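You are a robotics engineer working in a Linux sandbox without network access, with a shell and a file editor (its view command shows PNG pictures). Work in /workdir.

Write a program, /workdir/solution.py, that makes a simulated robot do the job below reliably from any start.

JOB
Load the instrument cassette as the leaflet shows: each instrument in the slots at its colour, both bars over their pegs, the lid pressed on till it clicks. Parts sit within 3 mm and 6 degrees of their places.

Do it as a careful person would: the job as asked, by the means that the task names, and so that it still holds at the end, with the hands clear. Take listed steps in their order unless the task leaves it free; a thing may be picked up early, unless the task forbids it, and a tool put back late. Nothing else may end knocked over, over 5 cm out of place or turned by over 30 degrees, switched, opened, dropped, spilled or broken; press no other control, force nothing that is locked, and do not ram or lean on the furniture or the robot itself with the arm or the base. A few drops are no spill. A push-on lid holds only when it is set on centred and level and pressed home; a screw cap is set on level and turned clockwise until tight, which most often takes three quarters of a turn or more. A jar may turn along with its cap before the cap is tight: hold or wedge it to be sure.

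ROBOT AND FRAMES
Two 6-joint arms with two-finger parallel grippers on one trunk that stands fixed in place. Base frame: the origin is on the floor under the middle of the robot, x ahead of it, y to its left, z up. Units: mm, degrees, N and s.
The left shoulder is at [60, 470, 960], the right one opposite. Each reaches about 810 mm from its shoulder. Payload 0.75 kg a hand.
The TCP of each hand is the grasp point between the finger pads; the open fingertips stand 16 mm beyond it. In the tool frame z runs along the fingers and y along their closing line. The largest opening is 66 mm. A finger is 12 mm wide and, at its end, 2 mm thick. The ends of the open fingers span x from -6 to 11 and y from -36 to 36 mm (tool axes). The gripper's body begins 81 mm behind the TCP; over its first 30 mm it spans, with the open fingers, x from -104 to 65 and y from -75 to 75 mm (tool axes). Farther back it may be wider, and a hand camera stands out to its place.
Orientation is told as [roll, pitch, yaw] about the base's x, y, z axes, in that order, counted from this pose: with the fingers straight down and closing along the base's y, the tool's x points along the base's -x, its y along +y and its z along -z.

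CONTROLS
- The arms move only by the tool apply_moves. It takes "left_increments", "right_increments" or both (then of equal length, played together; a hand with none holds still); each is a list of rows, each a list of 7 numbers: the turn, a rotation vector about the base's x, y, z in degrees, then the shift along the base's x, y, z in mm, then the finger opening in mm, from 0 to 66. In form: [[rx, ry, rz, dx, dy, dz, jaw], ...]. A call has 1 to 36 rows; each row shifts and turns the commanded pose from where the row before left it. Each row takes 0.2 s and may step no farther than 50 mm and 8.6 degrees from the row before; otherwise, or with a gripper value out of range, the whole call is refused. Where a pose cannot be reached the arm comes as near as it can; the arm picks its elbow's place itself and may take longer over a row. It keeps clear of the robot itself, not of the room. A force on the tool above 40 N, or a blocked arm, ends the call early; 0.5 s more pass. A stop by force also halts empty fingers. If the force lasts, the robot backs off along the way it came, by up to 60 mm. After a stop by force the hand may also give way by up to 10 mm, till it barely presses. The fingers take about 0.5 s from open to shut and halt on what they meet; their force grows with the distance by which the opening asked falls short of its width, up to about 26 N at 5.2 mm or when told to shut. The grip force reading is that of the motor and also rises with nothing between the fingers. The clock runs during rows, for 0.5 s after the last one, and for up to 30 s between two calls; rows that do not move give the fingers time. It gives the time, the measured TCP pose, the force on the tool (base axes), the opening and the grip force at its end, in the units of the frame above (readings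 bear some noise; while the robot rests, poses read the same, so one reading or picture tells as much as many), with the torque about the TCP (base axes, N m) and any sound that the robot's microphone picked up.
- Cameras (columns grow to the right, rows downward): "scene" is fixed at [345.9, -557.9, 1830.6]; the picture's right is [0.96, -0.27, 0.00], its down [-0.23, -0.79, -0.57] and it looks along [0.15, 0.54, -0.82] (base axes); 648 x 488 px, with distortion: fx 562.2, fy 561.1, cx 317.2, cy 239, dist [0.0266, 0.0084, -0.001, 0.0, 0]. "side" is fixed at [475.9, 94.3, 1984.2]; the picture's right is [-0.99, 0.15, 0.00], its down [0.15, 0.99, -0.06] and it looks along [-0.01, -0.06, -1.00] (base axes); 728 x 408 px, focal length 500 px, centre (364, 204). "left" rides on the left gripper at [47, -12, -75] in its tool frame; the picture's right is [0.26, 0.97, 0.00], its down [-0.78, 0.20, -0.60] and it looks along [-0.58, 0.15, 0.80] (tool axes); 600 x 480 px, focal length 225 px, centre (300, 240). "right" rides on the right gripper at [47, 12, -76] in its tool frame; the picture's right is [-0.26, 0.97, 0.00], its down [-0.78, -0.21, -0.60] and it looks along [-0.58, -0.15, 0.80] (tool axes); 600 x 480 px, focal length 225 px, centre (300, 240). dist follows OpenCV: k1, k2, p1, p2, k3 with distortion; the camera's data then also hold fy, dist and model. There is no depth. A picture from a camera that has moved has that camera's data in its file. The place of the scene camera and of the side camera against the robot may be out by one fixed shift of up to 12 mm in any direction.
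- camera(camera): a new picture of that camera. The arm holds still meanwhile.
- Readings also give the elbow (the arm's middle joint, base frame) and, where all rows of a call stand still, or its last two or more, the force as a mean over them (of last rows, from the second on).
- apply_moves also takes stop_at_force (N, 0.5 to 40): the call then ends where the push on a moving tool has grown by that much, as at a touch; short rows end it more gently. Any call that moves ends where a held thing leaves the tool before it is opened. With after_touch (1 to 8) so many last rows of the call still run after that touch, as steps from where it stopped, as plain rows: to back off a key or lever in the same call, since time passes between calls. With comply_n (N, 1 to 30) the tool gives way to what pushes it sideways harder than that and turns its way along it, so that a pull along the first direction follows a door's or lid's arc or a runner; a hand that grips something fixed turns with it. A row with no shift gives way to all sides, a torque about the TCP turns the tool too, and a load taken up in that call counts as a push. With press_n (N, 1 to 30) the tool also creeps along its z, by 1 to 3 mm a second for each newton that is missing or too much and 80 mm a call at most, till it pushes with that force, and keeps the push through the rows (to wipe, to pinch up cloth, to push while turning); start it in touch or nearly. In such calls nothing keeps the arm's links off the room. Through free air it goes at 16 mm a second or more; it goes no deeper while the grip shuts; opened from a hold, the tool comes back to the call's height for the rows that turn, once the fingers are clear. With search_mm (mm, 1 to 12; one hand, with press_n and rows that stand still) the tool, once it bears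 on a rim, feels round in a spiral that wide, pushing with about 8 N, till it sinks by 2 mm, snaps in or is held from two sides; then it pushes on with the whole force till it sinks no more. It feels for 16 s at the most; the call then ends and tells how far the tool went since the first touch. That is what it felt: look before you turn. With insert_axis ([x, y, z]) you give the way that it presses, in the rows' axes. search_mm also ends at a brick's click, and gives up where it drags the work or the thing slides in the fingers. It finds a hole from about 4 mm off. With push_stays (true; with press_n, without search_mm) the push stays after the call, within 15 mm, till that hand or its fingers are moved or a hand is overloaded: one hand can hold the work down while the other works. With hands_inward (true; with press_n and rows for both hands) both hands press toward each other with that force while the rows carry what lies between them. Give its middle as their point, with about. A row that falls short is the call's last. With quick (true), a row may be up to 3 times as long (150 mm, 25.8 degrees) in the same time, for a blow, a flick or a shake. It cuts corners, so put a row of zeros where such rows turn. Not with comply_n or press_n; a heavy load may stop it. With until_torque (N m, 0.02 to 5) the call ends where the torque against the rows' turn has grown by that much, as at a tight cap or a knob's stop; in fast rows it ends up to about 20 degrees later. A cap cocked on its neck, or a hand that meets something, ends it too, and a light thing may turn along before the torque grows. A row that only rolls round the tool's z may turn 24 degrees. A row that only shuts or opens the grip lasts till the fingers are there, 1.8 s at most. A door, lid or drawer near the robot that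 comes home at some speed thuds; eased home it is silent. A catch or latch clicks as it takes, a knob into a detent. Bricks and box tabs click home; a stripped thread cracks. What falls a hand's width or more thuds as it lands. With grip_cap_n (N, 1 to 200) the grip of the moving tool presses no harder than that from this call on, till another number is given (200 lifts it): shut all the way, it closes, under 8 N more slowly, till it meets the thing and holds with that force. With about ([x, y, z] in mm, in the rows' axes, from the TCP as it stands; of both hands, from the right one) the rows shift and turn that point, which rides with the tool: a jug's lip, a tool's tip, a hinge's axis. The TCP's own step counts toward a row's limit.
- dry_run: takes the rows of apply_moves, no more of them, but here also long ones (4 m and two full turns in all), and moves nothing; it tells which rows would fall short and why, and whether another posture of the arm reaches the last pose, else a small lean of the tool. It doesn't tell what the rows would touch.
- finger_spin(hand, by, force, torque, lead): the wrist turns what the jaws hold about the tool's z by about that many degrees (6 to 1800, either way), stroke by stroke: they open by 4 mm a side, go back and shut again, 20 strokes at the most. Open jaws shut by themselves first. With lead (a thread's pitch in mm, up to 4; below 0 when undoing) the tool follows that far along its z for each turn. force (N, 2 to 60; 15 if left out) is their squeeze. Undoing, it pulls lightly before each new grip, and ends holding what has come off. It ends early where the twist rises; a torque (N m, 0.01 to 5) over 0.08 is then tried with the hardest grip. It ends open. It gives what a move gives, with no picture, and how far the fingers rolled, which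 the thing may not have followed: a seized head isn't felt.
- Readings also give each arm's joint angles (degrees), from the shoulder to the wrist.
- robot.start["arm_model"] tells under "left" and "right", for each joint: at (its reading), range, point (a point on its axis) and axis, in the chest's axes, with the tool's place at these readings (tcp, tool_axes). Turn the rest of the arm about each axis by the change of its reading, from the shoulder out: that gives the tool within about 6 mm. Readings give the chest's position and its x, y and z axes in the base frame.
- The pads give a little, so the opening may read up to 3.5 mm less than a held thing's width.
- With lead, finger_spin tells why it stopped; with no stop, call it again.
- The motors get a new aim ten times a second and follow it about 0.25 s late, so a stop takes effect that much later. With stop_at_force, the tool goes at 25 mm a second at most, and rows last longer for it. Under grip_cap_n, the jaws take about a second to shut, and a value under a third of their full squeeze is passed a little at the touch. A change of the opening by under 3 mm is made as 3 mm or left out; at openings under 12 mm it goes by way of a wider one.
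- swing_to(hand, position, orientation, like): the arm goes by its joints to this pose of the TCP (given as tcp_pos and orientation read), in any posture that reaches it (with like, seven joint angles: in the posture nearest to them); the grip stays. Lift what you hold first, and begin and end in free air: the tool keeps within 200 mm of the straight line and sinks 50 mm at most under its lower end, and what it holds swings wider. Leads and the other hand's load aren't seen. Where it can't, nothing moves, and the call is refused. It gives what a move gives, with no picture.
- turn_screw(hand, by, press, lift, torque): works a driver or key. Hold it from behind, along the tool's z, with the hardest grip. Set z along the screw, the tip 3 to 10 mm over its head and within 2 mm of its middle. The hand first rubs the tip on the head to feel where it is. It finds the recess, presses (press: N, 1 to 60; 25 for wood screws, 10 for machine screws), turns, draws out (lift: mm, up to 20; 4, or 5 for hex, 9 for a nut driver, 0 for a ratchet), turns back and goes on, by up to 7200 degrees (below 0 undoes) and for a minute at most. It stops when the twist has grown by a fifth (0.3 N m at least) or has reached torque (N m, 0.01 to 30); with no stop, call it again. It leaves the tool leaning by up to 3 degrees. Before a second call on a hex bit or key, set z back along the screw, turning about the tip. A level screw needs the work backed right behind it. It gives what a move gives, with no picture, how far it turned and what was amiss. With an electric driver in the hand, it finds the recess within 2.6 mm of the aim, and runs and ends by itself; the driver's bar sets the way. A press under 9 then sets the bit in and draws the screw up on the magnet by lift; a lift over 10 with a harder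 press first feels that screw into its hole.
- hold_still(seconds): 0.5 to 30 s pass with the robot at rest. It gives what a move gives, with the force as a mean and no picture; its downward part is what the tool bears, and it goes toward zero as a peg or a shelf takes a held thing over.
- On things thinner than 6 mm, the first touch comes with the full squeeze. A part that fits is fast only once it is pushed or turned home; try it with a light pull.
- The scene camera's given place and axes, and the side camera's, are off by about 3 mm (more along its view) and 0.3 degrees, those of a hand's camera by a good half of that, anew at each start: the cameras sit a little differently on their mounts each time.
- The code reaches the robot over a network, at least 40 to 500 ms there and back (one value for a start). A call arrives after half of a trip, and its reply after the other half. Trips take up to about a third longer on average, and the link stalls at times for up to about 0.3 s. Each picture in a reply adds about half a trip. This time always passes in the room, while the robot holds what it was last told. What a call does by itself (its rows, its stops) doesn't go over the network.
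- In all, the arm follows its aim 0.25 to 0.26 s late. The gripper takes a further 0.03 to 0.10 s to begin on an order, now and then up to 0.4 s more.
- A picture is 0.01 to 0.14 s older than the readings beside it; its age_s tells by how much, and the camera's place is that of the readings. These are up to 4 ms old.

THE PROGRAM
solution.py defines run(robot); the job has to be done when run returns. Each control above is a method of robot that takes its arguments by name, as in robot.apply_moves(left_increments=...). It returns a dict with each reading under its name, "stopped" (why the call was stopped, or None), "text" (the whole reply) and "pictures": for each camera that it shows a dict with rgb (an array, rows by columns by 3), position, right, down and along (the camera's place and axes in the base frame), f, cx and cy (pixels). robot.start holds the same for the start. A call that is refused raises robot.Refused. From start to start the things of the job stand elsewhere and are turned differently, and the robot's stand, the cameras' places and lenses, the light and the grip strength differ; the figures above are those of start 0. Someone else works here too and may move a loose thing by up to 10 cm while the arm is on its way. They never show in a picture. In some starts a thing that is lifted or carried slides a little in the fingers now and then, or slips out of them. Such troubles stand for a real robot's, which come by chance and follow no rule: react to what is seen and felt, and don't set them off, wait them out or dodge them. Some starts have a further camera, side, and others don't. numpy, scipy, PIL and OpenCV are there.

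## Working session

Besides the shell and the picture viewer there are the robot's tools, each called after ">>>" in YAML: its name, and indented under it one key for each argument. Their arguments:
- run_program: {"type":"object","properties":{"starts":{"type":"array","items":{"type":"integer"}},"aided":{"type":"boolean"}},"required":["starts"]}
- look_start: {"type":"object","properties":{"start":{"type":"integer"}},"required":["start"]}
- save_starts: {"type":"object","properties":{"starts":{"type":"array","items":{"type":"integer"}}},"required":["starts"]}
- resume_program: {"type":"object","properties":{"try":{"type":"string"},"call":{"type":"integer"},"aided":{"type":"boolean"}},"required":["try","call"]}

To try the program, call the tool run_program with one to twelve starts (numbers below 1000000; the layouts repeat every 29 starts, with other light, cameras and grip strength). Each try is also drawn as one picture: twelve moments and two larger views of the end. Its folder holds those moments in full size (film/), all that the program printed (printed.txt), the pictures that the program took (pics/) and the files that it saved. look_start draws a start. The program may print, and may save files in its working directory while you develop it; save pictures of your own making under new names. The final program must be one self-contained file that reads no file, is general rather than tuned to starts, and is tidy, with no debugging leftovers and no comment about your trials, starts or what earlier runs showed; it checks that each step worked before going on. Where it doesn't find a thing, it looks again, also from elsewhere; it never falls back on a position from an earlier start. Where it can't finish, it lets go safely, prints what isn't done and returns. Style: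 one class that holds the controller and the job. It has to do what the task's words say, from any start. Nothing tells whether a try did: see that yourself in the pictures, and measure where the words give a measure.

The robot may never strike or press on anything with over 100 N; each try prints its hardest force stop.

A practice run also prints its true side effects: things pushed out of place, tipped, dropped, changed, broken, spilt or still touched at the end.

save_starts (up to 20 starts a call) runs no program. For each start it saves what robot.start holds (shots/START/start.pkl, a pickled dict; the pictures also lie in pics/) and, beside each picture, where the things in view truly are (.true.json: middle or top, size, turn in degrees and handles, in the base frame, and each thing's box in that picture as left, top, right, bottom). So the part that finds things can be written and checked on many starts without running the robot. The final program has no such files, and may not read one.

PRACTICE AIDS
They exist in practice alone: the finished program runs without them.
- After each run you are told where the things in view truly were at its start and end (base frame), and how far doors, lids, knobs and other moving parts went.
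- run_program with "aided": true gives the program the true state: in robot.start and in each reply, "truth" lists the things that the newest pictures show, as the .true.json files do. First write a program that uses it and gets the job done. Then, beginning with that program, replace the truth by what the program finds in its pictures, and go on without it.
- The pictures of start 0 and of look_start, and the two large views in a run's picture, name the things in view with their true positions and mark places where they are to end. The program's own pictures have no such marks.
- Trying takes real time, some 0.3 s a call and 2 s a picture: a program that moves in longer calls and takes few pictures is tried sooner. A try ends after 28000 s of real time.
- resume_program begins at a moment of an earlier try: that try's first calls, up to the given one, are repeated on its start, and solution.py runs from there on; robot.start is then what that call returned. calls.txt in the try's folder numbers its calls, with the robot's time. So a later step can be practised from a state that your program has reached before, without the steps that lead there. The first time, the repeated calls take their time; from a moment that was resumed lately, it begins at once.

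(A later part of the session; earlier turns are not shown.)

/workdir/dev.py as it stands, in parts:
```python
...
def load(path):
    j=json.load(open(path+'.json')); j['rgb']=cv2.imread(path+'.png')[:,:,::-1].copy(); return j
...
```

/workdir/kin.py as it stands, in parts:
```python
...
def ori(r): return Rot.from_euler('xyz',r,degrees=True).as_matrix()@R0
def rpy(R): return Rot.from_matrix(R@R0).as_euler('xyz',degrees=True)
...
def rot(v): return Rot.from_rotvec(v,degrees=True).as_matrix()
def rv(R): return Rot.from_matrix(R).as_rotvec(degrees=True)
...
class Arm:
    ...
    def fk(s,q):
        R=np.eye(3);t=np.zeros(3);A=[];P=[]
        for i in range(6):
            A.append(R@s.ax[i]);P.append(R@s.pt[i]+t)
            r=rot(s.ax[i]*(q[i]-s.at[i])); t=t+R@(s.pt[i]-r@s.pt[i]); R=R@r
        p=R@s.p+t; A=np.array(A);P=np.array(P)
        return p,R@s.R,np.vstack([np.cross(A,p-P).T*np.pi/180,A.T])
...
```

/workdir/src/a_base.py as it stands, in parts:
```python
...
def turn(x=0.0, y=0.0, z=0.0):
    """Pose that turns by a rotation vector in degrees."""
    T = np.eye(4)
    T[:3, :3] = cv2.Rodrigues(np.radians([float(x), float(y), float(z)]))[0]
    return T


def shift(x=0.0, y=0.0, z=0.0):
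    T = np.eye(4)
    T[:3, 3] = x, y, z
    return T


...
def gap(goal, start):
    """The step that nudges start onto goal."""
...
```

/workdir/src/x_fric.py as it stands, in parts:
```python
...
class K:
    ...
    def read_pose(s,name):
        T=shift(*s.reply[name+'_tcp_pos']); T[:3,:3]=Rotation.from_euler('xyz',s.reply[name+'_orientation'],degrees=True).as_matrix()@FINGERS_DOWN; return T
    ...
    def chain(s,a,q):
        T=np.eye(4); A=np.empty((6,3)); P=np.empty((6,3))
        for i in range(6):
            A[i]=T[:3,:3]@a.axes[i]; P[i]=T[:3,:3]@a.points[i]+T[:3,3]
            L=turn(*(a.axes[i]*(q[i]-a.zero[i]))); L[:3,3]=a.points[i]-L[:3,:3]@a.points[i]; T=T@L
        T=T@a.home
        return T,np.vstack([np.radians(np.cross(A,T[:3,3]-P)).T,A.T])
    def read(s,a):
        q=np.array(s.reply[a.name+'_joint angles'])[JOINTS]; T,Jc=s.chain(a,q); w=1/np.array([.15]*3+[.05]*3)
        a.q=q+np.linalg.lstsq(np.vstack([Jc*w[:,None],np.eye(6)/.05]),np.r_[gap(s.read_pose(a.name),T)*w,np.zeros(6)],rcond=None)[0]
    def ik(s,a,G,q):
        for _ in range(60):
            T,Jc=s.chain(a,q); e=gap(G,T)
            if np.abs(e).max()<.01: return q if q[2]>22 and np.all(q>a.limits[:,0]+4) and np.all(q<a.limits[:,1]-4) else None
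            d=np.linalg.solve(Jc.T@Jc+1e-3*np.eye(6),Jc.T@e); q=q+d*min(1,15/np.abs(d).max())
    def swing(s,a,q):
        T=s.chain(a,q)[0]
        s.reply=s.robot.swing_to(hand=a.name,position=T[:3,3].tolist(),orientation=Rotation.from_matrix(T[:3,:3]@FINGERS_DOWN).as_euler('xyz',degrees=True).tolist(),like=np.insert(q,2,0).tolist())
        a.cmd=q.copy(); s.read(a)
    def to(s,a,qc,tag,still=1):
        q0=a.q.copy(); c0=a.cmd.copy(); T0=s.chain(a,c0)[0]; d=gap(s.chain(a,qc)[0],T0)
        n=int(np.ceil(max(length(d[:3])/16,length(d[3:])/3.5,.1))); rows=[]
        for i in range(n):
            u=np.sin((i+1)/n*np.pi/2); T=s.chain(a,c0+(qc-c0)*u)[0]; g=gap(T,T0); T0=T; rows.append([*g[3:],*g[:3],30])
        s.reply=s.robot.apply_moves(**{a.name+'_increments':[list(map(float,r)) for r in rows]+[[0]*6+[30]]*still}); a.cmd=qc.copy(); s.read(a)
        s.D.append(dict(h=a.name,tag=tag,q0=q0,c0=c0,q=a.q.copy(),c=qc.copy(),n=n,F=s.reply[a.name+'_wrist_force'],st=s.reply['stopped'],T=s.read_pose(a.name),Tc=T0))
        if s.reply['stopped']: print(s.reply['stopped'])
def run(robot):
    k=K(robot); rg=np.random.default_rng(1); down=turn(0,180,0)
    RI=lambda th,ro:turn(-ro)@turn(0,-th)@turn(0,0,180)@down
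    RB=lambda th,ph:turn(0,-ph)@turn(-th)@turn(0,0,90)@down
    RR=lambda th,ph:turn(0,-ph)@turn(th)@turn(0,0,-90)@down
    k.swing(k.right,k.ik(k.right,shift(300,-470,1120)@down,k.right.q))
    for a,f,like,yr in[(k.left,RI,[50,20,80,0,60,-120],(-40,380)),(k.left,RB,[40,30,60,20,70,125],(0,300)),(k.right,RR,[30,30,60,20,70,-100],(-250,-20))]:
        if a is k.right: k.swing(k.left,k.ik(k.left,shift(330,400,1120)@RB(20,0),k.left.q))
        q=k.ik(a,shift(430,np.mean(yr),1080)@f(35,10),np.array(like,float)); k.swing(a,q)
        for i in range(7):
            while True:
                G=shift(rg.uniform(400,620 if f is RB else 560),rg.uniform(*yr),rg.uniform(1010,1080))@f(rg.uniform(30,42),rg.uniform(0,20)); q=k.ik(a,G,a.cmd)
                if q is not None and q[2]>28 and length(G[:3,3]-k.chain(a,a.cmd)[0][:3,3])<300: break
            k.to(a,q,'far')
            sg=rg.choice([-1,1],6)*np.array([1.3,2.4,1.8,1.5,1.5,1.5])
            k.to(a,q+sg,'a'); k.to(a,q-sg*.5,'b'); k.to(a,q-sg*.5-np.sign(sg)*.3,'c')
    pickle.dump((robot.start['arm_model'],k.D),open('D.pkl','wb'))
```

>>> run_program:
  starts: [2,5,7]

```text
start 2: the program crashed; ended at 101 s after 60 calls; force stops 0; side effects: none; picture: runs/007_start2/film.png
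truly, at the start (base frame, mm): blue mirror middle [445.0, 231.0, 925.0], turned -93.0 degrees; red explorer middle [435.0, 324.0, 925.0], turned -93.0 degrees; green scaler middle [428.0, 169.0, 925.0], turned -93.0 degrees; yellow excavator middle [433.0, 293.0, 925.0], turned -93.0 degrees; purple plugger middle [429.0, 200.0, 925.0], turned -93.0 degrees; orange burnisher middle [432.0, 262.0, 925.0], turned -93.0 degrees; retaining bar middle [576.0, 229.0, 921.0], turned -93.0 degrees; retaining bar middle [566.0, 29.0, 921.0], turned -93.0 degrees; cassette lid middle [431.0, -179.0, 922.0], turned -93.0 degrees; instrument cassette middle [422.0, 43.0, 927.0], turned -93.0 degrees; instrument board middle [461.0, 29.0, 914.0], turned -93.0 degrees
truly, at the end (base frame, mm): blue mirror middle [445.0, 231.0, 925.0], turned -93.0 degrees; red explorer middle [435.0, 324.0, 925.0], turned -93.0 degrees; green scaler middle [428.0, 169.0, 925.0], turned -93.0 degrees; yellow excavator middle [433.0, 293.0, 925.0], turned -93.0 degrees; purple plugger middle [429.0, 200.0, 925.0], turned -93.0 degrees; orange burnisher middle [432.0, 262.0, 925.0], turned -93.0 degrees; retaining bar middle [576.0, 229.0, 921.0], turned -93.0 degrees; retaining bar middle [566.0, 29.0, 921.0], turned -93.0 degrees; cassette lid middle [431.0, -179.0, 922.0], turned -93.0 degrees; rumpled scrub top middle [701.0, 500.0, 944.0], its own corners (two of the hem, then the upper outer ends) [[705.0, 406.0, 903.0], [682.0, 512.0, 902.0], [826.0, 414.0, 912.0], [638.0, 434.0, 901.0]], the middle of its top edge [738.0, 609.0, 905.0], 12% lying open; instrument cassette middle [422.0, 43.0, 927.0], turned -93.0 degrees; folded scrub top middle [690.0, -460.0, 929.0], turned -91.0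 degrees; folded scrub top middle [696.0, -456.0, 909.0], turned -94.0 degrees; instrument board middle [461.0, 29.0, 914.0], turned -93.0 degrees
Traceback (most recent call last):
  File "solution.py", line 119, in run
    q=k.ik(a,shift(430,np.mean(yr),1080)@f(35,10),np.array(like,float)); k.swing(a,q)
                                                                         ~~~~~~~^^^^^
  File "solution.py", line 100, in swing
    T=s.chain(a,q)[0]
      ~~~~~~~^^^^^
  File "solution.py", line 88, in chain
    L=turn(*(a.axes[i]*(q[i]-a.zero[i]))); L[:3,3]=a.points[i]-L[:3,:3]@a.points[i]; T=T@L
                        ~^^^
TypeError: 'NoneType' object is not subscriptable

start 5: the program crashed; ended at 98 s after 60 calls; force stops 0; side effects: none; picture: runs/007_start5/film.png
truly, at the start (base frame, mm): blue mirror middle [432.0, 302.0, 925.0], turned -78.0 degrees; red explorer middle [398.0, 390.0, 925.0], turned -78.0 degrees; green scaler middle [431.0, 239.0, 925.0], turned -78.0 degrees; yellow excavator middle [405.0, 360.0, 925.0], turned -78.0 degrees; purple plugger middle [425.0, 269.0, 925.0], turned -78.0 degrees; orange burnisher middle [411.0, 329.0, 925.0], turned -78.0 degrees; retaining bar middle [559.0, 334.0, 921.0], turned -78.0 degrees; retaining bar middle [602.0, 139.0, 921.0], turned -78.0 degrees; cassette lid middle [526.0, -97.0, 922.0], turned -78.0 degrees; instrument cassette middle [459.0, 115.0, 927.0], turned -78.0 degrees; instrument board middle [500.0, 112.0, 914.0], turned -78.0 degrees; rumpled scrub top middle [609.0, 629.0, 944.0], its own corners (two of the hem, then the upper outer ends) [[637.0, 539.0, 903.0], [588.0, 635.0, 902.0], [752.0, 578.0, 912.0], [566.0, 549.0, 901.0]], the middle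 of its top edge [617.0, 744.0, 905.0], 12% lying open
truly, at the end (base frame, mm): blue mirror middle [432.0, 302.0, 925.0], turned -78.0 degrees; red explorer middle [398.0, 390.0, 925.0], turned -78.0 degrees; green scaler middle [431.0, 239.0, 925.0], turned -78.0 degrees; yellow excavator middle [405.0, 360.0, 925.0], turned -78.0 degrees; purple plugger middle [425.0, 269.0, 925.0], turned -78.0 degrees; orange burnisher middle [411.0, 329.0, 925.0], turned -78.0 degrees; retaining bar middle [559.0, 334.0, 921.0], turned -78.0 degrees; retaining bar middle [602.0, 139.0, 921.0], turned -78.0 degrees; cassette lid middle [526.0, -97.0, 922.0], turned -78.0 degrees; instrument cassette middle [459.0, 115.0, 927.0], turned -78.0 degrees; instrument board middle [500.0, 112.0, 914.0], turned -78.0 degrees; rumpled scrub top middle [609.0, 629.0, 944.0], its own corners (two of the hem, then the upper outer ends) [[637.0, 539.0, 903.0], [588.0, 635.0, 902.0], [752.0, 578.0, 912.0], [566.0, 549.0, 901.0]], the middle of its top edge [617.0, 744.0, 905.0], 12% lying open
Traceback (most recent call last):
  File "solution.py", line 119, in run
    q=k.ik(a,shift(430,np.mean(yr),1080)@f(35,10),np.array(like,float)); k.swing(a,q)
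                                                                         ~~~~~~~^^^^^
  File "solution.py", line 100, in swing
    T=s.chain(a,q)[0]
      ~~~~~~~^^^^^
  File "solution.py", line 88, in chain
    L=turn(*(a.axes[i]*(q[i]-a.zero[i]))); L[:3,3]=a.points[i]-L[:3,:3]@a.points[i]; T=T@L
                        ~^^^
TypeError: 'NoneType' object is not subscriptable

start 7: the program crashed; ended at 97 s after 60 calls; force stops 0; side effects: none; picture: runs/007_start7/film.png
truly, at the start (base frame, mm): blue mirror middle [469.0, 217.0, 925.0], turned -86.0 degrees; red explorer middle [447.0, 308.0, 925.0], turned -86.0 degrees; green scaler middle [458.0, 154.0, 925.0], turned -86.0 degrees; yellow excavator middle [449.0, 278.0, 925.0], turned -86.0 degrees; purple plugger middle [456.0, 185.0, 925.0], turned -86.0 degrees; orange burnisher middle [452.0, 247.0, 925.0], turned -86.0 degrees; retaining bar middle [598.0, 231.0, 921.0], turned -86.0 degrees; retaining bar middle [613.0, 31.0, 921.0], turned -86.0 degrees; cassette lid middle [504.0, -191.0, 922.0], turned -86.0 degrees; instrument cassette middle [468.0, 28.0, 927.0], turned -86.0 degrees; instrument board middle [509.0, 19.0, 914.0], turned -86.0 degrees
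truly, at the end (base frame, mm): blue mirror middle [469.0, 217.0, 925.0], turned -86.0 degrees; red explorer middle [447.0, 308.0, 925.0], turned -86.0 degrees; green scaler middle [458.0, 154.0, 925.0], turned -86.0 degrees; yellow excavator middle [449.0, 278.0, 925.0], turned -86.0 degrees; purple plugger middle [456.0, 185.0, 925.0], turned -86.0 degrees; orange burnisher middle [452.0, 247.0, 925.0], turned -86.0 degrees; retaining bar middle [598.0, 231.0, 921.0], turned -86.0 degrees; retaining bar middle [613.0, 31.0, 921.0], turned -86.0 degrees; cassette lid middle [504.0, -191.0, 922.0], turned -86.0 degrees; rumpled scrub top middle [690.0, 515.0, 944.0], its own corners (two of the hem, then the upper outer ends) [[705.0, 422.0, 903.0], [670.0, 524.0, 902.0], [824.0, 445.0, 912.0], [635.0, 442.0, 901.0]], the middle of its top edge [714.0, 628.0, 905.0], 12% lying open; instrument cassette middle [468.0, 28.0, 927.0], turned -86.0 degrees
Traceback (most recent call last):
  File "solution.py", line 119, in run
    q=k.ik(a,shift(430,np.mean(yr),1080)@f(35,10),np.array(like,float)); k.swing(a,q)
                                                                         ~~~~~~~^^^^^
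  File "solution.py", line 100, in swing
    T=s.chain(a,q)[0]
      ~~~~~~~^^^^^
  File "solution.py", line 88, in chain
    L=turn(*(a.axes[i]*(q[i]-a.zero[i]))); L[:3,3]=a.points[i]-L[:3,:3]@a.points[i]; T=T@L
                        ~^^^
TypeError: 'NoneType' object is not subscriptable
```

```bash
cd /workdir && sed -i 's/\[30,30,60,20,70,-100\]/[40,30,60,20,70,125]/' src/x_fric.py && cat > mock.py <<'EOF'
import pickle,numpy as np,copy
from kin import *
class Mock:
    class Refused(Exception): pass
    def __init__(s,n):
        s.start=pickle.load(open(f'/workdir/shots/{n}/start.pkl','rb')); s.r={k:v for k,v in s.start.items() if k not in('pictures','arm_model')}
        s.a={h:Arm(s.start,h) for h in('left','right')}; s.q={h:np.array(s.start[h+'_joint angles'])[J] for h in s.a}; s.c=copy.deepcopy(s.q)
        s.lo=np.array([-.3,.45,.1,-.45,-.15,-.25]); s.hi=np.array([.3,2.2,1.1,0,.15,.25]); s.P={h:list(s.a[h].fk(s.c[h])[:2]) for h in s.a}
    def out(s):
        for h in s.a:
            p,R,_=s.a[h].fk(s.q[h]); s.r[h+'_tcp_pos']=list(p); s.r[h+'_orientation']=list(rpy(R)); s.r[h+'_joint angles']=list(np.insert(s.q[h],2,0))
        return dict(s.r)
    def go(s,h,q0):
        s.c[h],e=s.a[h].ik(*s.P[h],q0); assert e<.1,e
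        s.q[h]=np.clip(s.q[h],s.c[h]+s.lo,s.c[h]+s.hi)
    def swing_to(s,hand,position,orientation,like):
        s.P[hand]=[np.array(position),ori(orientation)]; s.go(hand,np.array(like)[J]); return s.out()
    def apply_moves(s,**k):
        for h in s.a:
            rows=k.get(h+'_increments',[]); assert len(rows)<=36
            for r in rows:
                assert np.linalg.norm(r[:3])<=8.6 and np.linalg.norm(r[3:6])<=50,r
                s.P[h]=[s.P[h][0]+r[3:6],rot(r[:3])@s.P[h][1]]; s.go(h,s.c[h]); s.r[h+'_grip_width']=r[6]
        return s.out()
EOF
cat src/a_base.py src/x_fric.py > solution.py && cd v && python3 -c "
import sys; sys.path.insert(0,'..')
import solution,mock
solution.run(mock.Mock(2)); print('ok')"
```

```text
ok
```

>>> run_program:
  starts: [2,5]
  aided: true

```text
start 2: the program ran to its end; ended at 143 s after 89 calls; force stops 0; side effects: none; picture: runs/008_start2/film.png
truly, at the start (base frame, mm): blue mirror middle [445.0, 231.0, 925.0], turned -93.0 degrees; red explorer middle [435.0, 324.0, 925.0], turned -93.0 degrees; green scaler middle [428.0, 169.0, 925.0], turned -93.0 degrees; yellow excavator middle [433.0, 293.0, 925.0], turned -93.0 degrees; purple plugger middle [429.0, 200.0, 925.0], turned -93.0 degrees; orange burnisher middle [432.0, 262.0, 925.0], turned -93.0 degrees; retaining bar middle [576.0, 229.0, 921.0], turned -93.0 degrees; retaining bar middle [566.0, 29.0, 921.0], turned -93.0 degrees; cassette lid middle [431.0, -179.0, 922.0], turned -93.0 degrees; instrument cassette middle [422.0, 43.0, 927.0], turned -93.0 degrees; instrument board middle [461.0, 29.0, 914.0], turned -93.0 degrees
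truly, at the end (base frame, mm): blue mirror middle [445.0, 231.0, 925.0], turned -93.0 degrees; red explorer middle [435.0, 324.0, 925.0], turned -93.0 degrees; green scaler middle [428.0, 169.0, 925.0], turned -93.0 degrees; yellow excavator middle [433.0, 293.0, 925.0], turned -93.0 degrees; purple plugger middle [429.0, 200.0, 925.0], turned -93.0 degrees; orange burnisher middle [432.0, 262.0, 925.0], turned -93.0 degrees; retaining bar middle [576.0, 229.0, 921.0], turned -93.0 degrees; retaining bar middle [566.0, 29.0, 921.0], turned -93.0 degrees; cassette lid middle [431.0, -179.0, 922.0], turned -93.0 degrees; folded scrub top middle [690.0, -460.0, 929.0], turned -91.0 degrees; folded scrub top middle [696.0, -456.0, 909.0], turned -94.0 degrees; instrument board middle [461.0, 29.0, 914.0], turned -93.0 degrees; instrument cassette middle [422.0, 43.0, 927.0], turned -93.0 degrees; leaflet middle [766.0, -20.0, 1033.0], turned -106.0 degrees; rumpled scrub top middle [701.0, 500.0, 944.0], its own corners (two of the hem, then the upper outer ends) [[705.0, 406.0, 903.0], [682.0, 512.0, 902.0], [826.0, 414.0, 912.0], [638.0, 434.0, 901.0]], the middle of its top edge [738.0, 609.0, 905.0], 12% lying open

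start 5: the program ran to its end; ended at 140 s after 89 calls; force stops 0; side effects: none; picture: runs/008_start5/film.png
truly, at the start (base frame, mm): blue mirror middle [432.0, 302.0, 925.0], turned -78.0 degrees; red explorer middle [398.0, 390.0, 925.0], turned -78.0 degrees; green scaler middle [431.0, 239.0, 925.0], turned -78.0 degrees; yellow excavator middle [405.0, 360.0, 925.0], turned -78.0 degrees; purple plugger middle [425.0, 269.0, 925.0], turned -78.0 degrees; orange burnisher middle [411.0, 329.0, 925.0], turned -78.0 degrees; retaining bar middle [559.0, 334.0, 921.0], turned -78.0 degrees; retaining bar middle [602.0, 139.0, 921.0], turned -78.0 degrees; cassette lid middle [526.0, -97.0, 922.0], turned -78.0 degrees; instrument cassette middle [459.0, 115.0, 927.0], turned -78.0 degrees; instrument board middle [500.0, 112.0, 914.0], turned -78.0 degrees; rumpled scrub top middle [609.0, 629.0, 944.0], its own corners (two of the hem, then the upper outer ends) [[637.0, 539.0, 903.0], [588.0, 635.0, 902.0], [752.0, 578.0, 912.0], [566.0, 549.0, 901.0]], the middle of its top edge [617.0, 744.0, 905.0], 12% lying open
truly, at the end (base frame, mm): blue mirror middle [432.0, 302.0, 925.0], turned -78.0 degrees; red explorer middle [398.0, 390.0, 925.0], turned -78.0 degrees; green scaler middle [431.0, 239.0, 925.0], turned -78.0 degrees; yellow excavator middle [405.0, 360.0, 925.0], turned -78.0 degrees; purple plugger middle [425.0, 269.0, 925.0], turned -78.0 degrees; orange burnisher middle [411.0, 329.0, 925.0], turned -78.0 degrees; retaining bar middle [559.0, 334.0, 921.0], turned -78.0 degrees; retaining bar middle [602.0, 139.0, 921.0], turned -78.0 degrees; cassette lid middle [526.0, -97.0, 922.0], turned -78.0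 degrees; instrument cassette middle [459.0, 115.0, 927.0], turned -78.0 degrees; folded scrub top middle [853.0, -296.0, 909.0], turned -79.0 degrees; folded scrub top middle [849.0, -301.0, 929.0], turned -76.0 degrees; instrument board middle [500.0, 112.0, 914.0], turned -78.0 degrees; rumpled scrub top middle [609.0, 629.0, 944.0], its own corners (two of the hem, then the upper outer ends) [[637.0, 539.0, 903.0], [588.0, 635.0, 902.0], [752.0, 578.0, 912.0], [566.0, 549.0, 901.0]], the middle of its top edge [617.0, 744.0, 905.0], 12% lying open; leaflet middle [770.0, 98.0, 1033.0], turned -77.0 degrees
```

```bash
cd /workdir && cat > c3.py <<'EOF'
import pickle,numpy as np,sys
sys.path.insert(0,'src')
from a_base import *
np.set_printoptions(linewidth=200,precision=2,suppress=True,formatter={'float':lambda v:'%6.2f'%v})
m,D=pickle.load(open('runs/008_start2/D.pkl','rb'))
for d in D[:16]+D[28:44]+D[56:68]:
    s=np.sign(d['c']-d['c0']); print(d['h'][0],d['tag'][0],''.join('+' if v>0 else '-' for v in s),d['q']-d['c'],np.round(d['q']).astype(int),gap(d['T'],d['Tc'])[:3])
EOF
python3 c3.py
```

```text
l f --++-- [  0.22   1.30   0.25   0.31   0.10   0.22] [  18   -6  116  -14   31 -150] [ -0.68  -1.99 -11.99]
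l a +--+-- [ -0.18   1.29   0.64  -0.26   0.65   0.43] [  19   -8  115  -13   30 -151] [ -1.17   2.87 -16.22]
l b -++-++ [  0.36   0.22   0.16  -0.23   0.04   0.18] [  18   -6  117  -15   32 -149] [ -1.21  -2.01  -2.74]
l c -++-++ [  0.21   0.23   0.16   0.11   0.23  -0.10] [  17   -6  117  -15   32 -149] [ -1.61  -1.20  -3.32]
l f ++--++ [ -0.20   0.71   0.71   0.01   0.24  -0.04] [  45   33   53  -18   68 -130] [  0.15   2.96 -12.64]
l a +-+--+ [ -0.27   2.53  -0.42   0.40   0.64  -0.42] [  46   32   54  -19   67 -129] [  3.22  -0.57 -24.90]
l b -+-++- [  0.13   0.44   1.20  -0.13  -0.22   0.41] [  44   34   53  -17   69 -131] [ -1.99   0.60 -12.29]
l c -+-++- [  0.23   0.65   0.80   0.15   0.08   0.33] [  44   34   52  -17   69 -131] [ -2.96  -1.02 -12.53]
l f +-+--+ [ -0.30   1.68  -0.14   0.62   0.60  -0.65] [  47    4   94  -28   49 -116] [  2.33   0.12 -15.15]
l a -++-+- [  0.17   0.14   0.50   0.22  -0.24   0.44] [  46    5   97  -30   49 -116] [ -2.13  -0.88  -4.52]
l b +--+-+ [ -0.15   1.18   0.98   0.22  -0.02  -0.29] [  47    2   95  -28   47 -115] [  0.24   0.86 -17.52]
l c +--+-+ [ -0.05   1.50   0.98   0.17   0.41   0.15] [  48    2   94  -27   47 -114] [ -0.07   0.80 -21.02]
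l f -+-+-- [  0.21   0.40   1.22   0.07  -0.17   0.35] [  34   20   82  -14   41 -133] [ -4.18  -0.06 -12.61]
l a -+++-- [  0.32   0.47   0.13  -0.03   0.03   0.35] [  33   22   83  -13   40 -135] [ -1.89  -2.55  -5.72]
l b +---++ [ -0.25   1.94   0.72   0.44   0.60  -0.39] [  34   20   81  -15   43 -133] [ -0.67   2.82 -26.13]
l c +---++ [ -0.09   1.81   0.98  -0.19   0.41   0.17] [  35   19   81  -16   43 -132] [ -1.16   2.76 -26.01]
l f --++-- [  0.27   1.50   0.16  -0.52   0.12   0.39] [ 25   2  99  38  63 100] [  0.34  -1.02 -13.19]
l a --++++ [  0.24   1.34   0.37  -0.35  -0.04  -0.39] [ 23  -1 101  40  65 101] [  0.27  -1.02 -12.62]
l b ++---- [ -0.06   0.15   1.21  -0.11   0.06   0.47] [ 25   2  99  38  63 100] [ -3.62   2.35  -9.06]
l c ++---- [ -0.10   0.14   1.15  -0.32  -0.04   0.57] [25  2 98 37 62 99] [ -2.80   3.07  -8.97]
l f ++--++ [ -0.35   0.74   0.87   0.08   0.24  -0.31] [ 37  43  37  25  66 118] [  1.81   3.25 -15.04]
l a -+-+-- [  0.08   1.05   0.10  -0.29   0.70   0.50] [ 37  46  34  26  65 118] [ -1.12   0.06 -14.60]
l b +-+-++ [ -0.10   2.36  -0.22  -0.05   0.53  -0.25] [ 38  44  37  24  67 119] [  2.60  -0.82 -26.28]
l c +-+-++ [ -0.26   1.99   0.63   0.14  -0.16  -0.46] [ 39  43  38  24  66 119] [  3.86   0.15 -26.59]
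l f --++-- [  0.28   1.84   0.15  -0.18   0.22   0.15] [ 33  17  83  34  61 110] [ -1.09  -1.94 -17.87]
l a +-+-+- [ -0.14   1.61   0.60   0.21  -0.52   0.27] [ 34  15  85  33  62 108] [  2.04   0.02 -16.96]
l b -+-+-+ [  0.21   0.31   1.17  -0.20   0.18  -0.41] [ 32  17  83  35  60 110] [ -4.88   1.24 -10.76]
l c -+-+-+ [  0.23   0.13   1.42  -0.29  -0.23  -0.47] [ 32  17  83  35  60 110] [ -4.61   1.57 -10.71]
l f ++--++ [ -0.24   0.60   0.90  -0.03   0.13  -0.20] [ 39  33  53  20  64 121] [  0.64   2.82 -12.92]
l a ++--++ [ -0.23   0.50   1.08  -0.26  -0.11  -0.30] [ 41  35  51  18  66 123] [  1.08   3.51 -12.94]
l b --++-- [  0.08   2.36  -0.22  -0.41   0.35   0.55] [ 39  33  52  20  64 121] [  2.41  -1.81 -24.72]
l c --++-- [  0.20   2.11   0.41  -0.08  -0.12   0.24] [ 39  33  53  21  63 121] [  0.76  -3.06 -25.26]
r f --++-- [  0.39   1.56   0.01  -0.31   0.21   0.56] [ 28   7  96  30  57 102] [ -0.82   2.42 -13.29]
r a -+++-+ [  0.30   0.35   0.10  -0.10   0.22  -0.37] [ 26   8  98  32  55 103] [ -2.31   1.50  -3.77]
r b +---+- [ -0.26   1.36   1.31  -0.03  -0.14   0.00] [ 28   6  96  29  57 101] [ -1.08  -3.15 -19.38]
r c +---+- [ -0.44   1.32   1.45   0.18  -0.28   0.09] [ 28   5  96  29  57 101] [ -0.26  -3.86 -19.50]
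r f ++-+++ [ -0.21   0.57   0.92  -0.44   0.17  -0.35] [ 28  29  56  30  71 111] [  0.62  -3.41 -12.74]
r a +---+- [ -0.27   2.04   0.93  -0.33   0.06   0.46] [ 29  28  55  29  72 110] [  4.53  -1.53 -27.18]
r b -+++-+ [  0.34   0.30   0.34  -0.49   0.02  -0.12] [ 28  30  57  31  70 112] [ -1.74   1.42  -6.22]
r c -+++-+ [  0.25   0.42   0.23  -0.40   0.05  -0.42] [ 28  30  57  31  70 112] [ -1.14   0.96  -6.49]
r f +-+--+ [ -0.30   1.50   0.15  -0.08   0.26  -0.13] [ 35   8  89  23  55 112] [  2.87  -1.19 -14.36]
r a +++--+ [ -0.46   0.33   0.10   0.12   0.19  -0.69] [ 36   9  91  22  54 113] [  2.04  -2.78  -3.69]
r b ---++- [  0.36   1.34   1.30  -0.44   0.03   0.53] [ 35   6  90  23  56 112] [ -2.85   0.40 -21.05]
r c ---++- [  0.25   1.45   1.29  -0.16   0.00   0.33] [ 35   6  89  24  56 112] [ -2.09   0.61 -21.58]
```

```bash
cd /workdir && cat > c4.py <<'EOF'
import pickle,numpy as np,sys
from kin import *
np.set_printoptions(linewidth=200,precision=2,suppress=True,formatter={'float':lambda v:'%6.2f'%v})
m,D=pickle.load(open('runs/006_start2/D.pkl','rb')); a=Arm({'arm_model':m},'left')
for tag,c,r in D[:14]+D[24:38]+D[54:66]:
    q=np.array(r['left_joint angles'])[J]; p,R,Jc=a.fk(c); 
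    qq,_=a.ik(np.array(r['left_tcp_pos']),ori(r['left_orientation']),q)
    print(tag[:2],(q+qq)/2-c,np.array(r['left_tcp_pos'])-p,rv(ori(r['left_orientation'])@R.T))
EOF
python3 c4.py
```

```text
sl [ -0.17   0.60  -0.00  -0.66   0.43   0.59] [  1.50   2.68  -7.33] [  1.13   0.67   0.36]
sl [ -0.20   0.50   0.25  -0.76   0.10   0.41] [  1.80   3.05  -7.26] [  1.07   0.38   0.35]
sl [ -0.34   0.49   0.42  -0.51   0.29   0.28] [  1.51   4.02  -8.49] [  1.10   0.72   0.36]
sl [ -0.14   0.37   0.53  -0.65  -0.02   0.12] [  1.13   3.09  -8.02] [  1.04   0.35   0.21]
sl [ -0.27   0.60   0.66  -0.49   0.20  -0.04] [  0.75   4.04 -10.76] [  1.27   0.77   0.06]
sl [ -0.19   0.43   0.83  -0.50   0.00  -0.19] [  0.18   3.70 -10.09] [  1.20   0.48  -0.05]
sl [ -0.08   0.39   1.01  -0.38  -0.26  -0.20] [ -0.38   2.95 -10.53] [  1.03   0.50  -0.00]
sl [ -0.11   0.41   1.08  -0.39  -0.23  -0.11] [ -0.54   3.39 -11.16] [  1.15   0.61   0.09]
sl [  0.01   0.27   1.21  -0.56  -0.47  -0.01] [ -0.60   3.23 -10.70] [  1.18   0.40   0.22]
sl [ -0.14   0.53   1.15  -0.38  -0.20  -0.02] [ -0.34   3.76 -12.74] [  1.29   0.82   0.16]
sl [ -0.24   0.49   1.20  -0.33  -0.14  -0.15] [ -0.28   4.29 -12.88] [  1.31   0.85   0.11]
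sl [ -0.11   0.33   1.37  -0.49  -0.51  -0.24] [ -0.32   3.91 -12.22] [  1.24   0.47   0.17]
sl [ -0.20   0.42   1.31  -0.36  -0.12  -0.03] [ -0.65   4.62 -13.07] [  1.34   0.98   0.15]
sl [ -0.13   0.32   1.50  -0.33  -0.30  -0.27] [ -1.47   4.34 -12.81] [  1.26   0.76  -0.01]
sl [  0.14   2.02   0.01   0.09   0.24   0.12] [ -0.79  -1.88 -19.89] [  1.38   1.84  -0.19]
sl [  0.28   2.05   0.04  -0.27   0.13   0.27] [ -1.00  -1.95 -20.66] [  1.65   1.66  -0.21]
sl [  0.22   2.07   0.07  -0.13   0.25   0.45] [ -1.00  -1.62 -20.53] [  1.61   1.96  -0.00]
sl [  0.30   2.14  -0.07  -0.36   0.40   0.52] [ -1.50  -2.10 -20.80] [  1.78   1.93  -0.15]
sl [  0.17   1.89   0.18  -0.16   0.29   0.08] [ -1.49  -0.98 -20.27] [  1.65   1.74  -0.28]
sl [  0.25   1.76   0.50   0.01  -0.08   0.09] [ -1.58  -1.47 -19.94] [  1.41   1.71  -0.13]
sl [  0.12   1.89   0.43   0.11   0.40   0.24] [ -2.05  -0.47 -21.02] [  1.55   2.25  -0.09]
sl [  0.18   1.70   0.51   0.05  -0.26   0.08] [ -0.93  -1.36 -19.19] [  1.22   1.57   0.04]
sl [  0.24   1.77   0.35   0.01   0.12   0.22] [ -2.19  -1.67 -19.37] [  1.38   1.87  -0.15]
sl [  0.19   1.85   0.16   0.10   0.41   0.12] [ -2.15  -1.58 -19.25] [  1.43   2.00  -0.31]
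sl [  0.35   1.90   0.13  -0.13   0.21   0.28] [ -2.20  -2.59 -19.62] [  1.48   1.81  -0.24]
sl [  0.28   1.93  -0.05  -0.29   0.28   0.41] [ -0.95  -2.01 -18.80] [  1.53   1.70  -0.12]
sl [  0.22   2.00   0.01  -0.23   0.31   0.58] [ -0.79  -1.63 -20.08] [  1.58   2.00   0.09]
sl [  0.30   2.02   0.05  -0.25   0.38   0.52] [ -1.92  -2.16 -20.27] [  1.63   2.04  -0.11]
st [ -0.12   0.54   0.83  -0.66  -0.08  -0.00] [  0.30   3.45 -11.38] [  1.35   0.52   0.05]
wa [ -0.11   0.66   0.58  -0.49   0.27  -0.01] [ -0.40   2.95 -11.38] [  1.35   0.75  -0.13]
st [ -0.12   0.55   1.07  -0.46  -0.32  -0.48] [  0.28   3.37 -12.73] [  1.23   0.38  -0.11]
wa [ -0.13   0.52   1.12  -0.36  -0.36  -0.54] [  0.18   3.37 -12.63] [  1.13   0.38  -0.11]
st [  0.30   1.52   0.13  -0.15   0.33   0.49] [ -2.70  -1.55 -16.18] [  1.41   1.64  -0.10]
wa [  0.28   1.55   0.08  -0.26   0.17   0.52] [ -1.70  -1.55 -16.18] [  1.41   1.48   0.02]
st [  0.17   2.13  -0.25   0.06   0.60   0.39] [ -1.22  -2.00 -18.99] [  1.46   2.08  -0.17]
wa [  0.16   2.12  -0.24   0.06   0.60   0.38] [ -1.12  -1.80 -18.99] [  1.46   2.08  -0.17]
st [  0.07   2.33  -0.44   0.05   0.81   0.28] [ -0.36  -1.59 -20.05] [  1.55   2.20  -0.27]
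wa [  0.05   2.33  -0.42   0.06   0.80   0.26] [ -0.26  -1.39 -20.25] [  1.55   2.20  -0.27]
st [ -0.21   0.46   1.16  -0.16  -0.08  -0.53] [ -0.80   3.85 -12.28] [  1.15   0.75  -0.23]
wa [ -0.15   0.55   1.05  -0.15  -0.00  -0.43] [ -0.80   3.45 -12.28] [  1.14   0.83  -0.19]
```

```bash
cd /workdir && python3 - <<'EOF'
s=open('src/x_fric.py').read()
s=s[:s.index('def run(robot)')]+'''
def play(k,a,cs,tag,still=1):
    T0=k.chain(a,a.cmd)[0]; rows=[]
    for c in cs:
        T=k.chain(a,c)[0]; g=gap(T,T0); T0=T; rows.append([*g[3:],*g[:3],30])
    k.reply=k.robot.apply_moves(**{a.name+'_increments':[list(map(float,r)) for r in rows]+[[0]*6+[30]]*still}); a.cmd=cs[-1].copy(); k.read(a)
    k.D.append(dict(tag=tag,q=a.q.copy(),c=a.cmd.copy(),F=k.reply[a.name+'_wrist_force'],T=k.read_pose(a.name),Tc=T0))
def run(robot):
    k=K(robot); rg=np.random.default_rng(1); down=turn(0,180,0); a=k.left
    RB=lambda th,ph:turn(0,-ph)@turn(-th)@turn(0,0,90)@down
    k.swing(k.right,k.ik(k.right,shift(300,-470,1120)@down,k.right.q))
    k.swing(a,k.ik(a,shift(470,50,1050)@RB(35,10),np.array([40,30,60,20,70,125.])))
    G=shift(470,50,1000)@RB(35,10); q=k.ik(a,G,a.cmd); k.to(a,q,'far')
    dq=q-k.ik(a,shift(0,0,10)@G,q); print(dq); s=np.sign(dq); s[0]=1; half=np.array([.25,.85,.55,.25,.15,.35])
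    for tag,back,n,hold in[('A',.3,3,1),('B',1,3,1),('C',1,8,1),('D',1,1,2),('E',2,4,1)]:
        for i in range(10):
            qq=q+rg.normal(0,.1,6)
            play(k,a,[qq-s*(2*half+back)]*2+[qq-s*back*(1-j/n) for j in range(n+1)],tag,hold)
            if tag=='B':
                play(k,a,[qq+dq*.2,qq+dq*.4],'down')
    for i in range(10): play(k,a,[a.cmd],'wait',0)
    for i in range(10): play(k,a,[a.cmd+[.02,0,0,0,0,0]],'tiny',0)
    pickle.dump((robot.start['arm_model'],k.D),open('D.pkl','wb'))
'''
open('src/x_rep.py','w').write(s)
EOF
cat src/a_base.py src/x_rep.py > solution.py && cd v && python3 -c "
import sys; sys.path.insert(0,'..')
import solution,mock
solution.run(mock.Mock(2)); print('ok')"
```

```text
[-8.12156860e-05  2.45682859e-01  1.51920910e+00  5.11139636e-01
 -1.59106636e+00 -9.18972385e-01]Traceback (most recent call last):
  File "<string>", line 4, in <module>
    solution.run(mock.Mock(2)); print('ok')
    ~~~~~~~~~~~~^^^^^^^^^^^^^^
  File "/workdir/v/../solution.py", line 128, in run
    play(k,a,[qq-s*(2*half+back)]*2+[qq-s*back*(1-j/n) for j in range(n+1)],tag,hold)
    ~~~~^^^^^^^^^^^^^^^^^^^^^^^^^^^^^^^^^^^^^^^^^^^^^^^^^^^^^^^^^^^^^^^^^^^^^^^^^^^^^
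  File "/workdir/v/../solution.py", line 116, in play
    k.reply=k.robot.apply_moves(**{a.name+'_increments':[list(map(float,r)) for r in rows]+[[0]*6+[30]]*still}); a.cmd=cs[-1].copy(); k.read(a)
            ~~~~~~~~~~~~~~~~~~~^^^^^^^^^^^^^^^^^^^^^^^^^^^^^^^^^^^^^^^^^^^^^^^^^^^^^^^^^^^^^^^^^^^^^^^^^^^^^^^^
  File "/workdir/v/../mock.py", line 22, in apply_moves
    assert np.linalg.norm(r[:3])<=8.6 and np.linalg.norm(r[3:6])<=50,r
           ^^^^^^^^^^^^^^^^^^^^^^^^^^^^^^^^^^^^^^^^^^^^^^^^^^^^^^^^^
AssertionError: [-1.0482226475616483, -3.4874435286039254, 3.4766093905269138, 18.7527873083871, 24.578298713104004, 51.230727238680515, 30.0]
```

>>> run_program:
  starts: [2]
  aided: true

```text
start 2: the program crashed; ended at 106 s after 54 calls; force stops 0; side effects: none; picture: runs/009_start2/film.png
truly, at the start (base frame, mm): blue mirror middle [445.0, 231.0, 925.0], turned -93.0 degrees; red explorer middle [435.0, 324.0, 925.0], turned -93.0 degrees; green scaler middle [428.0, 169.0, 925.0], turned -93.0 degrees; yellow excavator middle [433.0, 293.0, 925.0], turned -93.0 degrees; purple plugger middle [429.0, 200.0, 925.0], turned -93.0 degrees; orange burnisher middle [432.0, 262.0, 925.0], turned -93.0 degrees; retaining bar middle [576.0, 229.0, 921.0], turned -93.0 degrees; retaining bar middle [566.0, 29.0, 921.0], turned -93.0 degrees; cassette lid middle [431.0, -179.0, 922.0], turned -93.0 degrees; instrument cassette middle [422.0, 43.0, 927.0], turned -93.0 degrees; instrument board middle [461.0, 29.0, 914.0], turned -93.0 degrees
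truly, at the end (base frame, mm): blue mirror middle [445.0, 231.0, 925.0], turned -93.0 degrees; red explorer middle [435.0, 324.0, 925.0], turned -93.0 degrees; green scaler middle [428.0, 169.0, 925.0], turned -93.0 degrees; yellow excavator middle [433.0, 293.0, 925.0], turned -93.0 degrees; purple plugger middle [429.0, 200.0, 925.0], turned -93.0 degrees; orange burnisher middle [432.0, 262.0, 925.0], turned -93.0 degrees; retaining bar middle [576.0, 229.0, 921.0], turned -93.0 degrees; retaining bar middle [566.0, 29.0, 921.0], turned -93.0 degrees; cassette lid middle [431.0, -179.0, 922.0], turned -93.0 degrees; instrument cassette middle [422.0, 43.0, 927.0], turned -93.0 degrees; instrument board middle [461.0, 29.0, 914.0], turned -93.0 degrees; leaflet middle [766.0, -20.0, 1033.0], turned -106.0 degrees; folded scrub top middle [690.0, -460.0, 929.0], turned -91.0 degrees; folded scrub top middle [696.0, -456.0, 909.0], turned -94.0 degrees
[-8.12156860e-05  2.45682859e-01  1.51920910e+00  5.11139636e-01
 -1.59106636e+00 -9.18972385e-01]
Traceback (most recent call last):
  File "solution.py", line 128, in run
    play(k,a,[qq-s*(2*half+back)]*2+[qq-s*back*(1-j/n) for j in range(n+1)],tag,hold)
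    ~~~~^^^^^^^^^^^^^^^^^^^^^^^^^^^^^^^^^^^^^^^^^^^^^^^^^^^^^^^^^^^^^^^^^^^^^^^^^^^^^
  File "solution.py", line 116, in play
    k.reply=k.robot.apply_moves(**{a.name+'_increments':[list(map(float,r)) for r in rows]+[[0]*6+[30]]*still}); a.cmd=cs[-1].copy(); k.read(a)
            ~~~~~~~~~~~~~~~~~~~^^^^^^^^^^^^^^^^^^^^^^^^^^^^^^^^^^^^^^^^^^^^^^^^^^^^^^^^^^^^^^^^^^^^^^^^^^^^^^^^
Refused: row 1 steps farther than a row can; nothing moved
```

```bash
cd /workdir && cat > c5.py <<'EOF'
import pickle,numpy as np,sys,glob
sys.path.insert(0,'src')
from a_base import *
np.set_printoptions(linewidth=200,precision=2,suppress=True,formatter={'float':lambda v:'%6.2f'%v})
m,D=pickle.load(open(sorted(glob.glob('runs/*/D.pkl'))[-1],'rb'))
for t in ['A','B','down','C','D','E','wait','tiny']:
    E=np.array([np.r_[gap(d['T'],d['Tc']),d['q']-d['c']] for d in D if d['tag']==t]); print(t,'mean',E.mean(0),'\n   std',E.std(0))
    if t in('C','wait','tiny'): print(E)
EOF
python3 c5.py
```

```text
A mean nan 
   std nan
B mean nan 
   std nan
down mean nan 
   std nan
C mean nan 
   std nan
[]
D mean nan 
   std nan
E mean nan 
   std nan
wait mean nan 
   std nan
[]
tiny mean nan 
   std nan
[]/workdir/c5.py:7: RuntimeWarning: Mean of empty slice.
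  E=np.array([np.r_[gap(d['T'],d['Tc']),d['q']-d['c']] for d in D if d['tag']==t]); print(t,'mean',E.mean(0),'\n   std',E.std(0))
numpy/_core/_methods.py:144: RuntimeWarning: invalid value encountered in scalar divide
  ret = ret.dtype.type(ret / rcount)
numpy/_core/_methods.py:222: RuntimeWarning: Degrees of freedom <= 0 for slice
  ret = _var(a, axis=axis, dtype=dtype, out=out, ddof=ddof,
numpy/_core/_methods.py:180: RuntimeWarning: invalid value encountered in divide
  arrmean = um.true_divide(arrmean, div, out=arrmean,
numpy/_core/_methods.py:214: RuntimeWarning: invalid value encountered in scalar divide
  ret = ret.dtype.type(ret / rcount)
```

```bash
cd /workdir && sed -i "s/,('E',2,4,1)\]/,('E',.6,5,3)]/" src/x_rep.py && cat src/a_base.py src/x_rep.py > solution.py && cd v && python3 -c "
import sys; sys.path.insert(0,'..')
import solution,mock
solution.run(mock.Mock(2)); print('ok')"
```

```text
[-8.12156860e-05  2.45682859e-01  1.51920910e+00  5.11139636e-01
 -1.59106636e+00 -9.18972385e-01]
ok
```

>>> run_program:
  starts: [2]
  aided: true

```text
start 2: the program ran to its end; ended at 150 s after 83 calls; force stops 0; side effects: none; picture: runs/010_start2/film.png
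truly, at the start (base frame, mm): blue mirror middle [445.0, 231.0, 925.0], turned -93.0 degrees; red explorer middle [435.0, 324.0, 925.0], turned -93.0 degrees; green scaler middle [428.0, 169.0, 925.0], turned -93.0 degrees; yellow excavator middle [433.0, 293.0, 925.0], turned -93.0 degrees; purple plugger middle [429.0, 200.0, 925.0], turned -93.0 degrees; orange burnisher middle [432.0, 262.0, 925.0], turned -93.0 degrees; retaining bar middle [576.0, 229.0, 921.0], turned -93.0 degrees; retaining bar middle [566.0, 29.0, 921.0], turned -93.0 degrees; cassette lid middle [431.0, -179.0, 922.0], turned -93.0 degrees; instrument cassette middle [422.0, 43.0, 927.0], turned -93.0 degrees; instrument board middle [461.0, 29.0, 914.0], turned -93.0 degrees
truly, at the end (base frame, mm): blue mirror middle [445.0, 231.0, 925.0], turned -93.0 degrees; red explorer middle [435.0, 324.0, 925.0], turned -93.0 degrees; green scaler middle [428.0, 169.0, 925.0], turned -93.0 degrees; yellow excavator middle [433.0, 293.0, 925.0], turned -93.0 degrees; purple plugger middle [429.0, 200.0, 925.0], turned -93.0 degrees; orange burnisher middle [432.0, 262.0, 925.0], turned -93.0 degrees; retaining bar middle [576.0, 229.0, 921.0], turned -93.0 degrees; retaining bar middle [566.0, 29.0, 921.0], turned -93.0 degrees; cassette lid middle [431.0, -179.0, 922.0], turned -93.0 degrees; instrument cassette middle [422.0, 43.0, 927.0], turned -93.0 degrees; instrument board middle [461.0, 29.0, 914.0], turned -93.0 degrees; leaflet middle [766.0, -20.0, 1033.0], turned -106.0 degrees; folded scrub top middle [690.0, -460.0, 929.0], turned -91.0 degrees; folded scrub top middle [696.0, -456.0, 909.0], turned -94.0 degrees
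[-8.12156860e-05  2.45682859e-01  1.51920910e+00  5.11139636e-01
 -1.59106636e+00 -9.18972385e-01]
```

```bash
cd /workdir && python3 c5.py
```

```text
A mean [  0.31   2.84  -6.87   0.75   0.66   0.29  -0.16   0.35   0.39  -0.34   0.16   0.30] 
   std [  0.66   0.69   1.27   0.10   0.21   0.08   0.07   0.06   0.19   0.12   0.14   0.11]
B mean [  0.85   2.05  -6.17   0.72   0.71   0.37  -0.13   0.53  -0.04  -0.41   0.37   0.56] 
   std [  0.71   0.71   0.84   0.12   0.15   0.14   0.09   0.21   0.35   0.18   0.26   0.23]
down mean [  0.93   1.68  -5.78   0.73   0.70   0.36  -0.11   0.58  -0.19  -0.45   0.44   0.63] 
   std [  0.43   0.58   0.60   0.13   0.14   0.13   0.09   0.16   0.28   0.21   0.27   0.24]
C mean [  0.10   2.59  -7.33   0.66   0.76   0.17  -0.19   0.42   0.39  -0.11   0.20   0.09] 
   std [  0.88   0.50   1.01   0.17   0.13   0.16   0.07   0.19   0.33   0.20   0.23   0.22]
[[  1.28   2.26  -7.85   0.93   0.84   0.14  -0.21   0.78  -0.18  -0.36   0.56   0.30]
 [  1.65   2.95  -6.16   0.57   0.69   0.18  -0.32   0.53   0.02  -0.13   0.36   0.12]
 [  0.22   3.02  -8.28   0.91   0.80  -0.06  -0.22   0.61   0.14  -0.28   0.54  -0.00]
 [  0.67   2.71  -6.48   0.72   0.74   0.44  -0.18   0.41   0.21  -0.35   0.28   0.51]
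 [  0.08   2.35  -6.80   0.60   0.63   0.26  -0.15   0.34   0.45  -0.15   0.05   0.14]
 [ -1.19   1.76  -7.87   0.67   0.93   0.09  -0.07   0.42   0.49  -0.01   0.22   0.14]
 [ -0.88   2.31  -9.37   0.76   0.90  -0.01  -0.15   0.51   0.59   0.02   0.17  -0.15]
 [ -0.10   2.20  -6.39   0.32   0.89   0.22  -0.24   0.35   0.45   0.26   0.11  -0.00]
 [  0.16   2.71  -6.30   0.57   0.48   0.39  -0.14   0.18   0.65  -0.22  -0.19   0.21]
 [ -0.91   3.63  -7.81   0.56   0.73   0.01  -0.26   0.10   1.04   0.15  -0.09  -0.34]]
D mean [ -0.61   2.32  -7.66   0.68   0.81   0.08  -0.14   0.40   0.48  -0.05   0.20   0.04] 
   std [  0.83   0.60   0.60   0.08   0.12   0.13   0.09   0.17   0.32   0.20   0.20   0.22]
E mean [ -0.65   2.69  -8.11   0.70   0.58   0.06  -0.12   0.25   0.83  -0.12  -0.15  -0.12] 
   std [  0.70   0.94   1.48   0.16   0.28   0.15   0.07   0.09   0.21   0.16   0.19   0.19]
wait mean [ -0.40   2.00  -6.80   0.46   0.54  -0.04  -0.16   0.26   0.66   0.15  -0.11  -0.35] 
   std [  0.00   0.00   0.00   0.00   0.00   0.00   0.00   0.00   0.00   0.00   0.00   0.00]
[[ -0.40   2.00  -6.80   0.46   0.54  -0.04  -0.16   0.26   0.66   0.15  -0.11  -0.35]
 [ -0.40   2.00  -6.80   0.46   0.54  -0.04  -0.16   0.26   0.66   0.15  -0.11  -0.35]
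 [ -0.40   2.00  -6.80   0.46   0.54  -0.04  -0.16   0.26   0.66   0.15  -0.11  -0.35]
 [ -0.40   2.00  -6.80   0.46   0.54  -0.04  -0.16   0.26   0.66   0.15  -0.11  -0.35]
 [ -0.40   2.00  -6.80   0.46   0.54  -0.04  -0.16   0.26   0.66   0.15  -0.11  -0.35]
 [ -0.40   2.00  -6.80   0.46   0.54  -0.04  -0.16   0.26   0.66   0.15  -0.11  -0.35]
 [ -0.40   2.00  -6.80   0.46   0.54  -0.04  -0.16   0.26   0.66   0.15  -0.11  -0.35]
 [ -0.40   2.00  -6.80   0.46   0.54  -0.04  -0.16   0.26   0.66   0.15  -0.11  -0.35]
 [ -0.40   2.00  -6.80   0.46   0.54  -0.04  -0.16   0.26   0.66   0.15  -0.11  -0.35]
 [ -0.40   2.00  -6.80   0.46   0.54  -0.04  -0.16   0.26   0.66   0.15  -0.11  -0.35]]
tiny mean [ -0.13   2.40  -7.69   0.52   0.64  -0.02  -0.21   0.33   0.68   0.15  -0.09  -0.35] 
   std [  0.26   0.30   0.62   0.06   0.06   0.05   0.04   0.05   0.01   0.01   0.01   0.01]
[[ -0.26   2.14  -6.80   0.46   0.54  -0.02  -0.18   0.26   0.66   0.15  -0.11  -0.35]
 [ -0.11   2.28  -6.80   0.46   0.54   0.00  -0.20   0.26   0.66   0.15  -0.11  -0.35]
 [ -0.06   2.53  -7.30   0.47   0.62  -0.03  -0.22   0.29   0.68   0.16  -0.08  -0.36]
 [  0.08   2.67  -7.30   0.47   0.62  -0.01  -0.24   0.29   0.68   0.16  -0.08  -0.36]
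 [  0.23   2.81  -7.30   0.47   0.62   0.01  -0.26   0.29   0.68   0.16  -0.08  -0.36]
 [ -0.32   2.25  -8.30   0.58   0.69  -0.03  -0.19   0.38   0.69   0.14  -0.08  -0.34]
 [ -0.18   2.40  -8.30   0.58   0.69  -0.01  -0.21   0.38   0.69   0.14  -0.08  -0.34]
 [ -0.03   2.54  -8.30   0.58   0.69   0.01  -0.23   0.38   0.69   0.14  -0.08  -0.34]
 [  0.12   2.68  -8.30   0.58   0.69   0.03  -0.25   0.38   0.69   0.14  -0.08  -0.34]
 [ -0.73   1.72  -8.20   0.58   0.69  -0.15  -0.11   0.39   0.67   0.14  -0.08  -0.36]]
```

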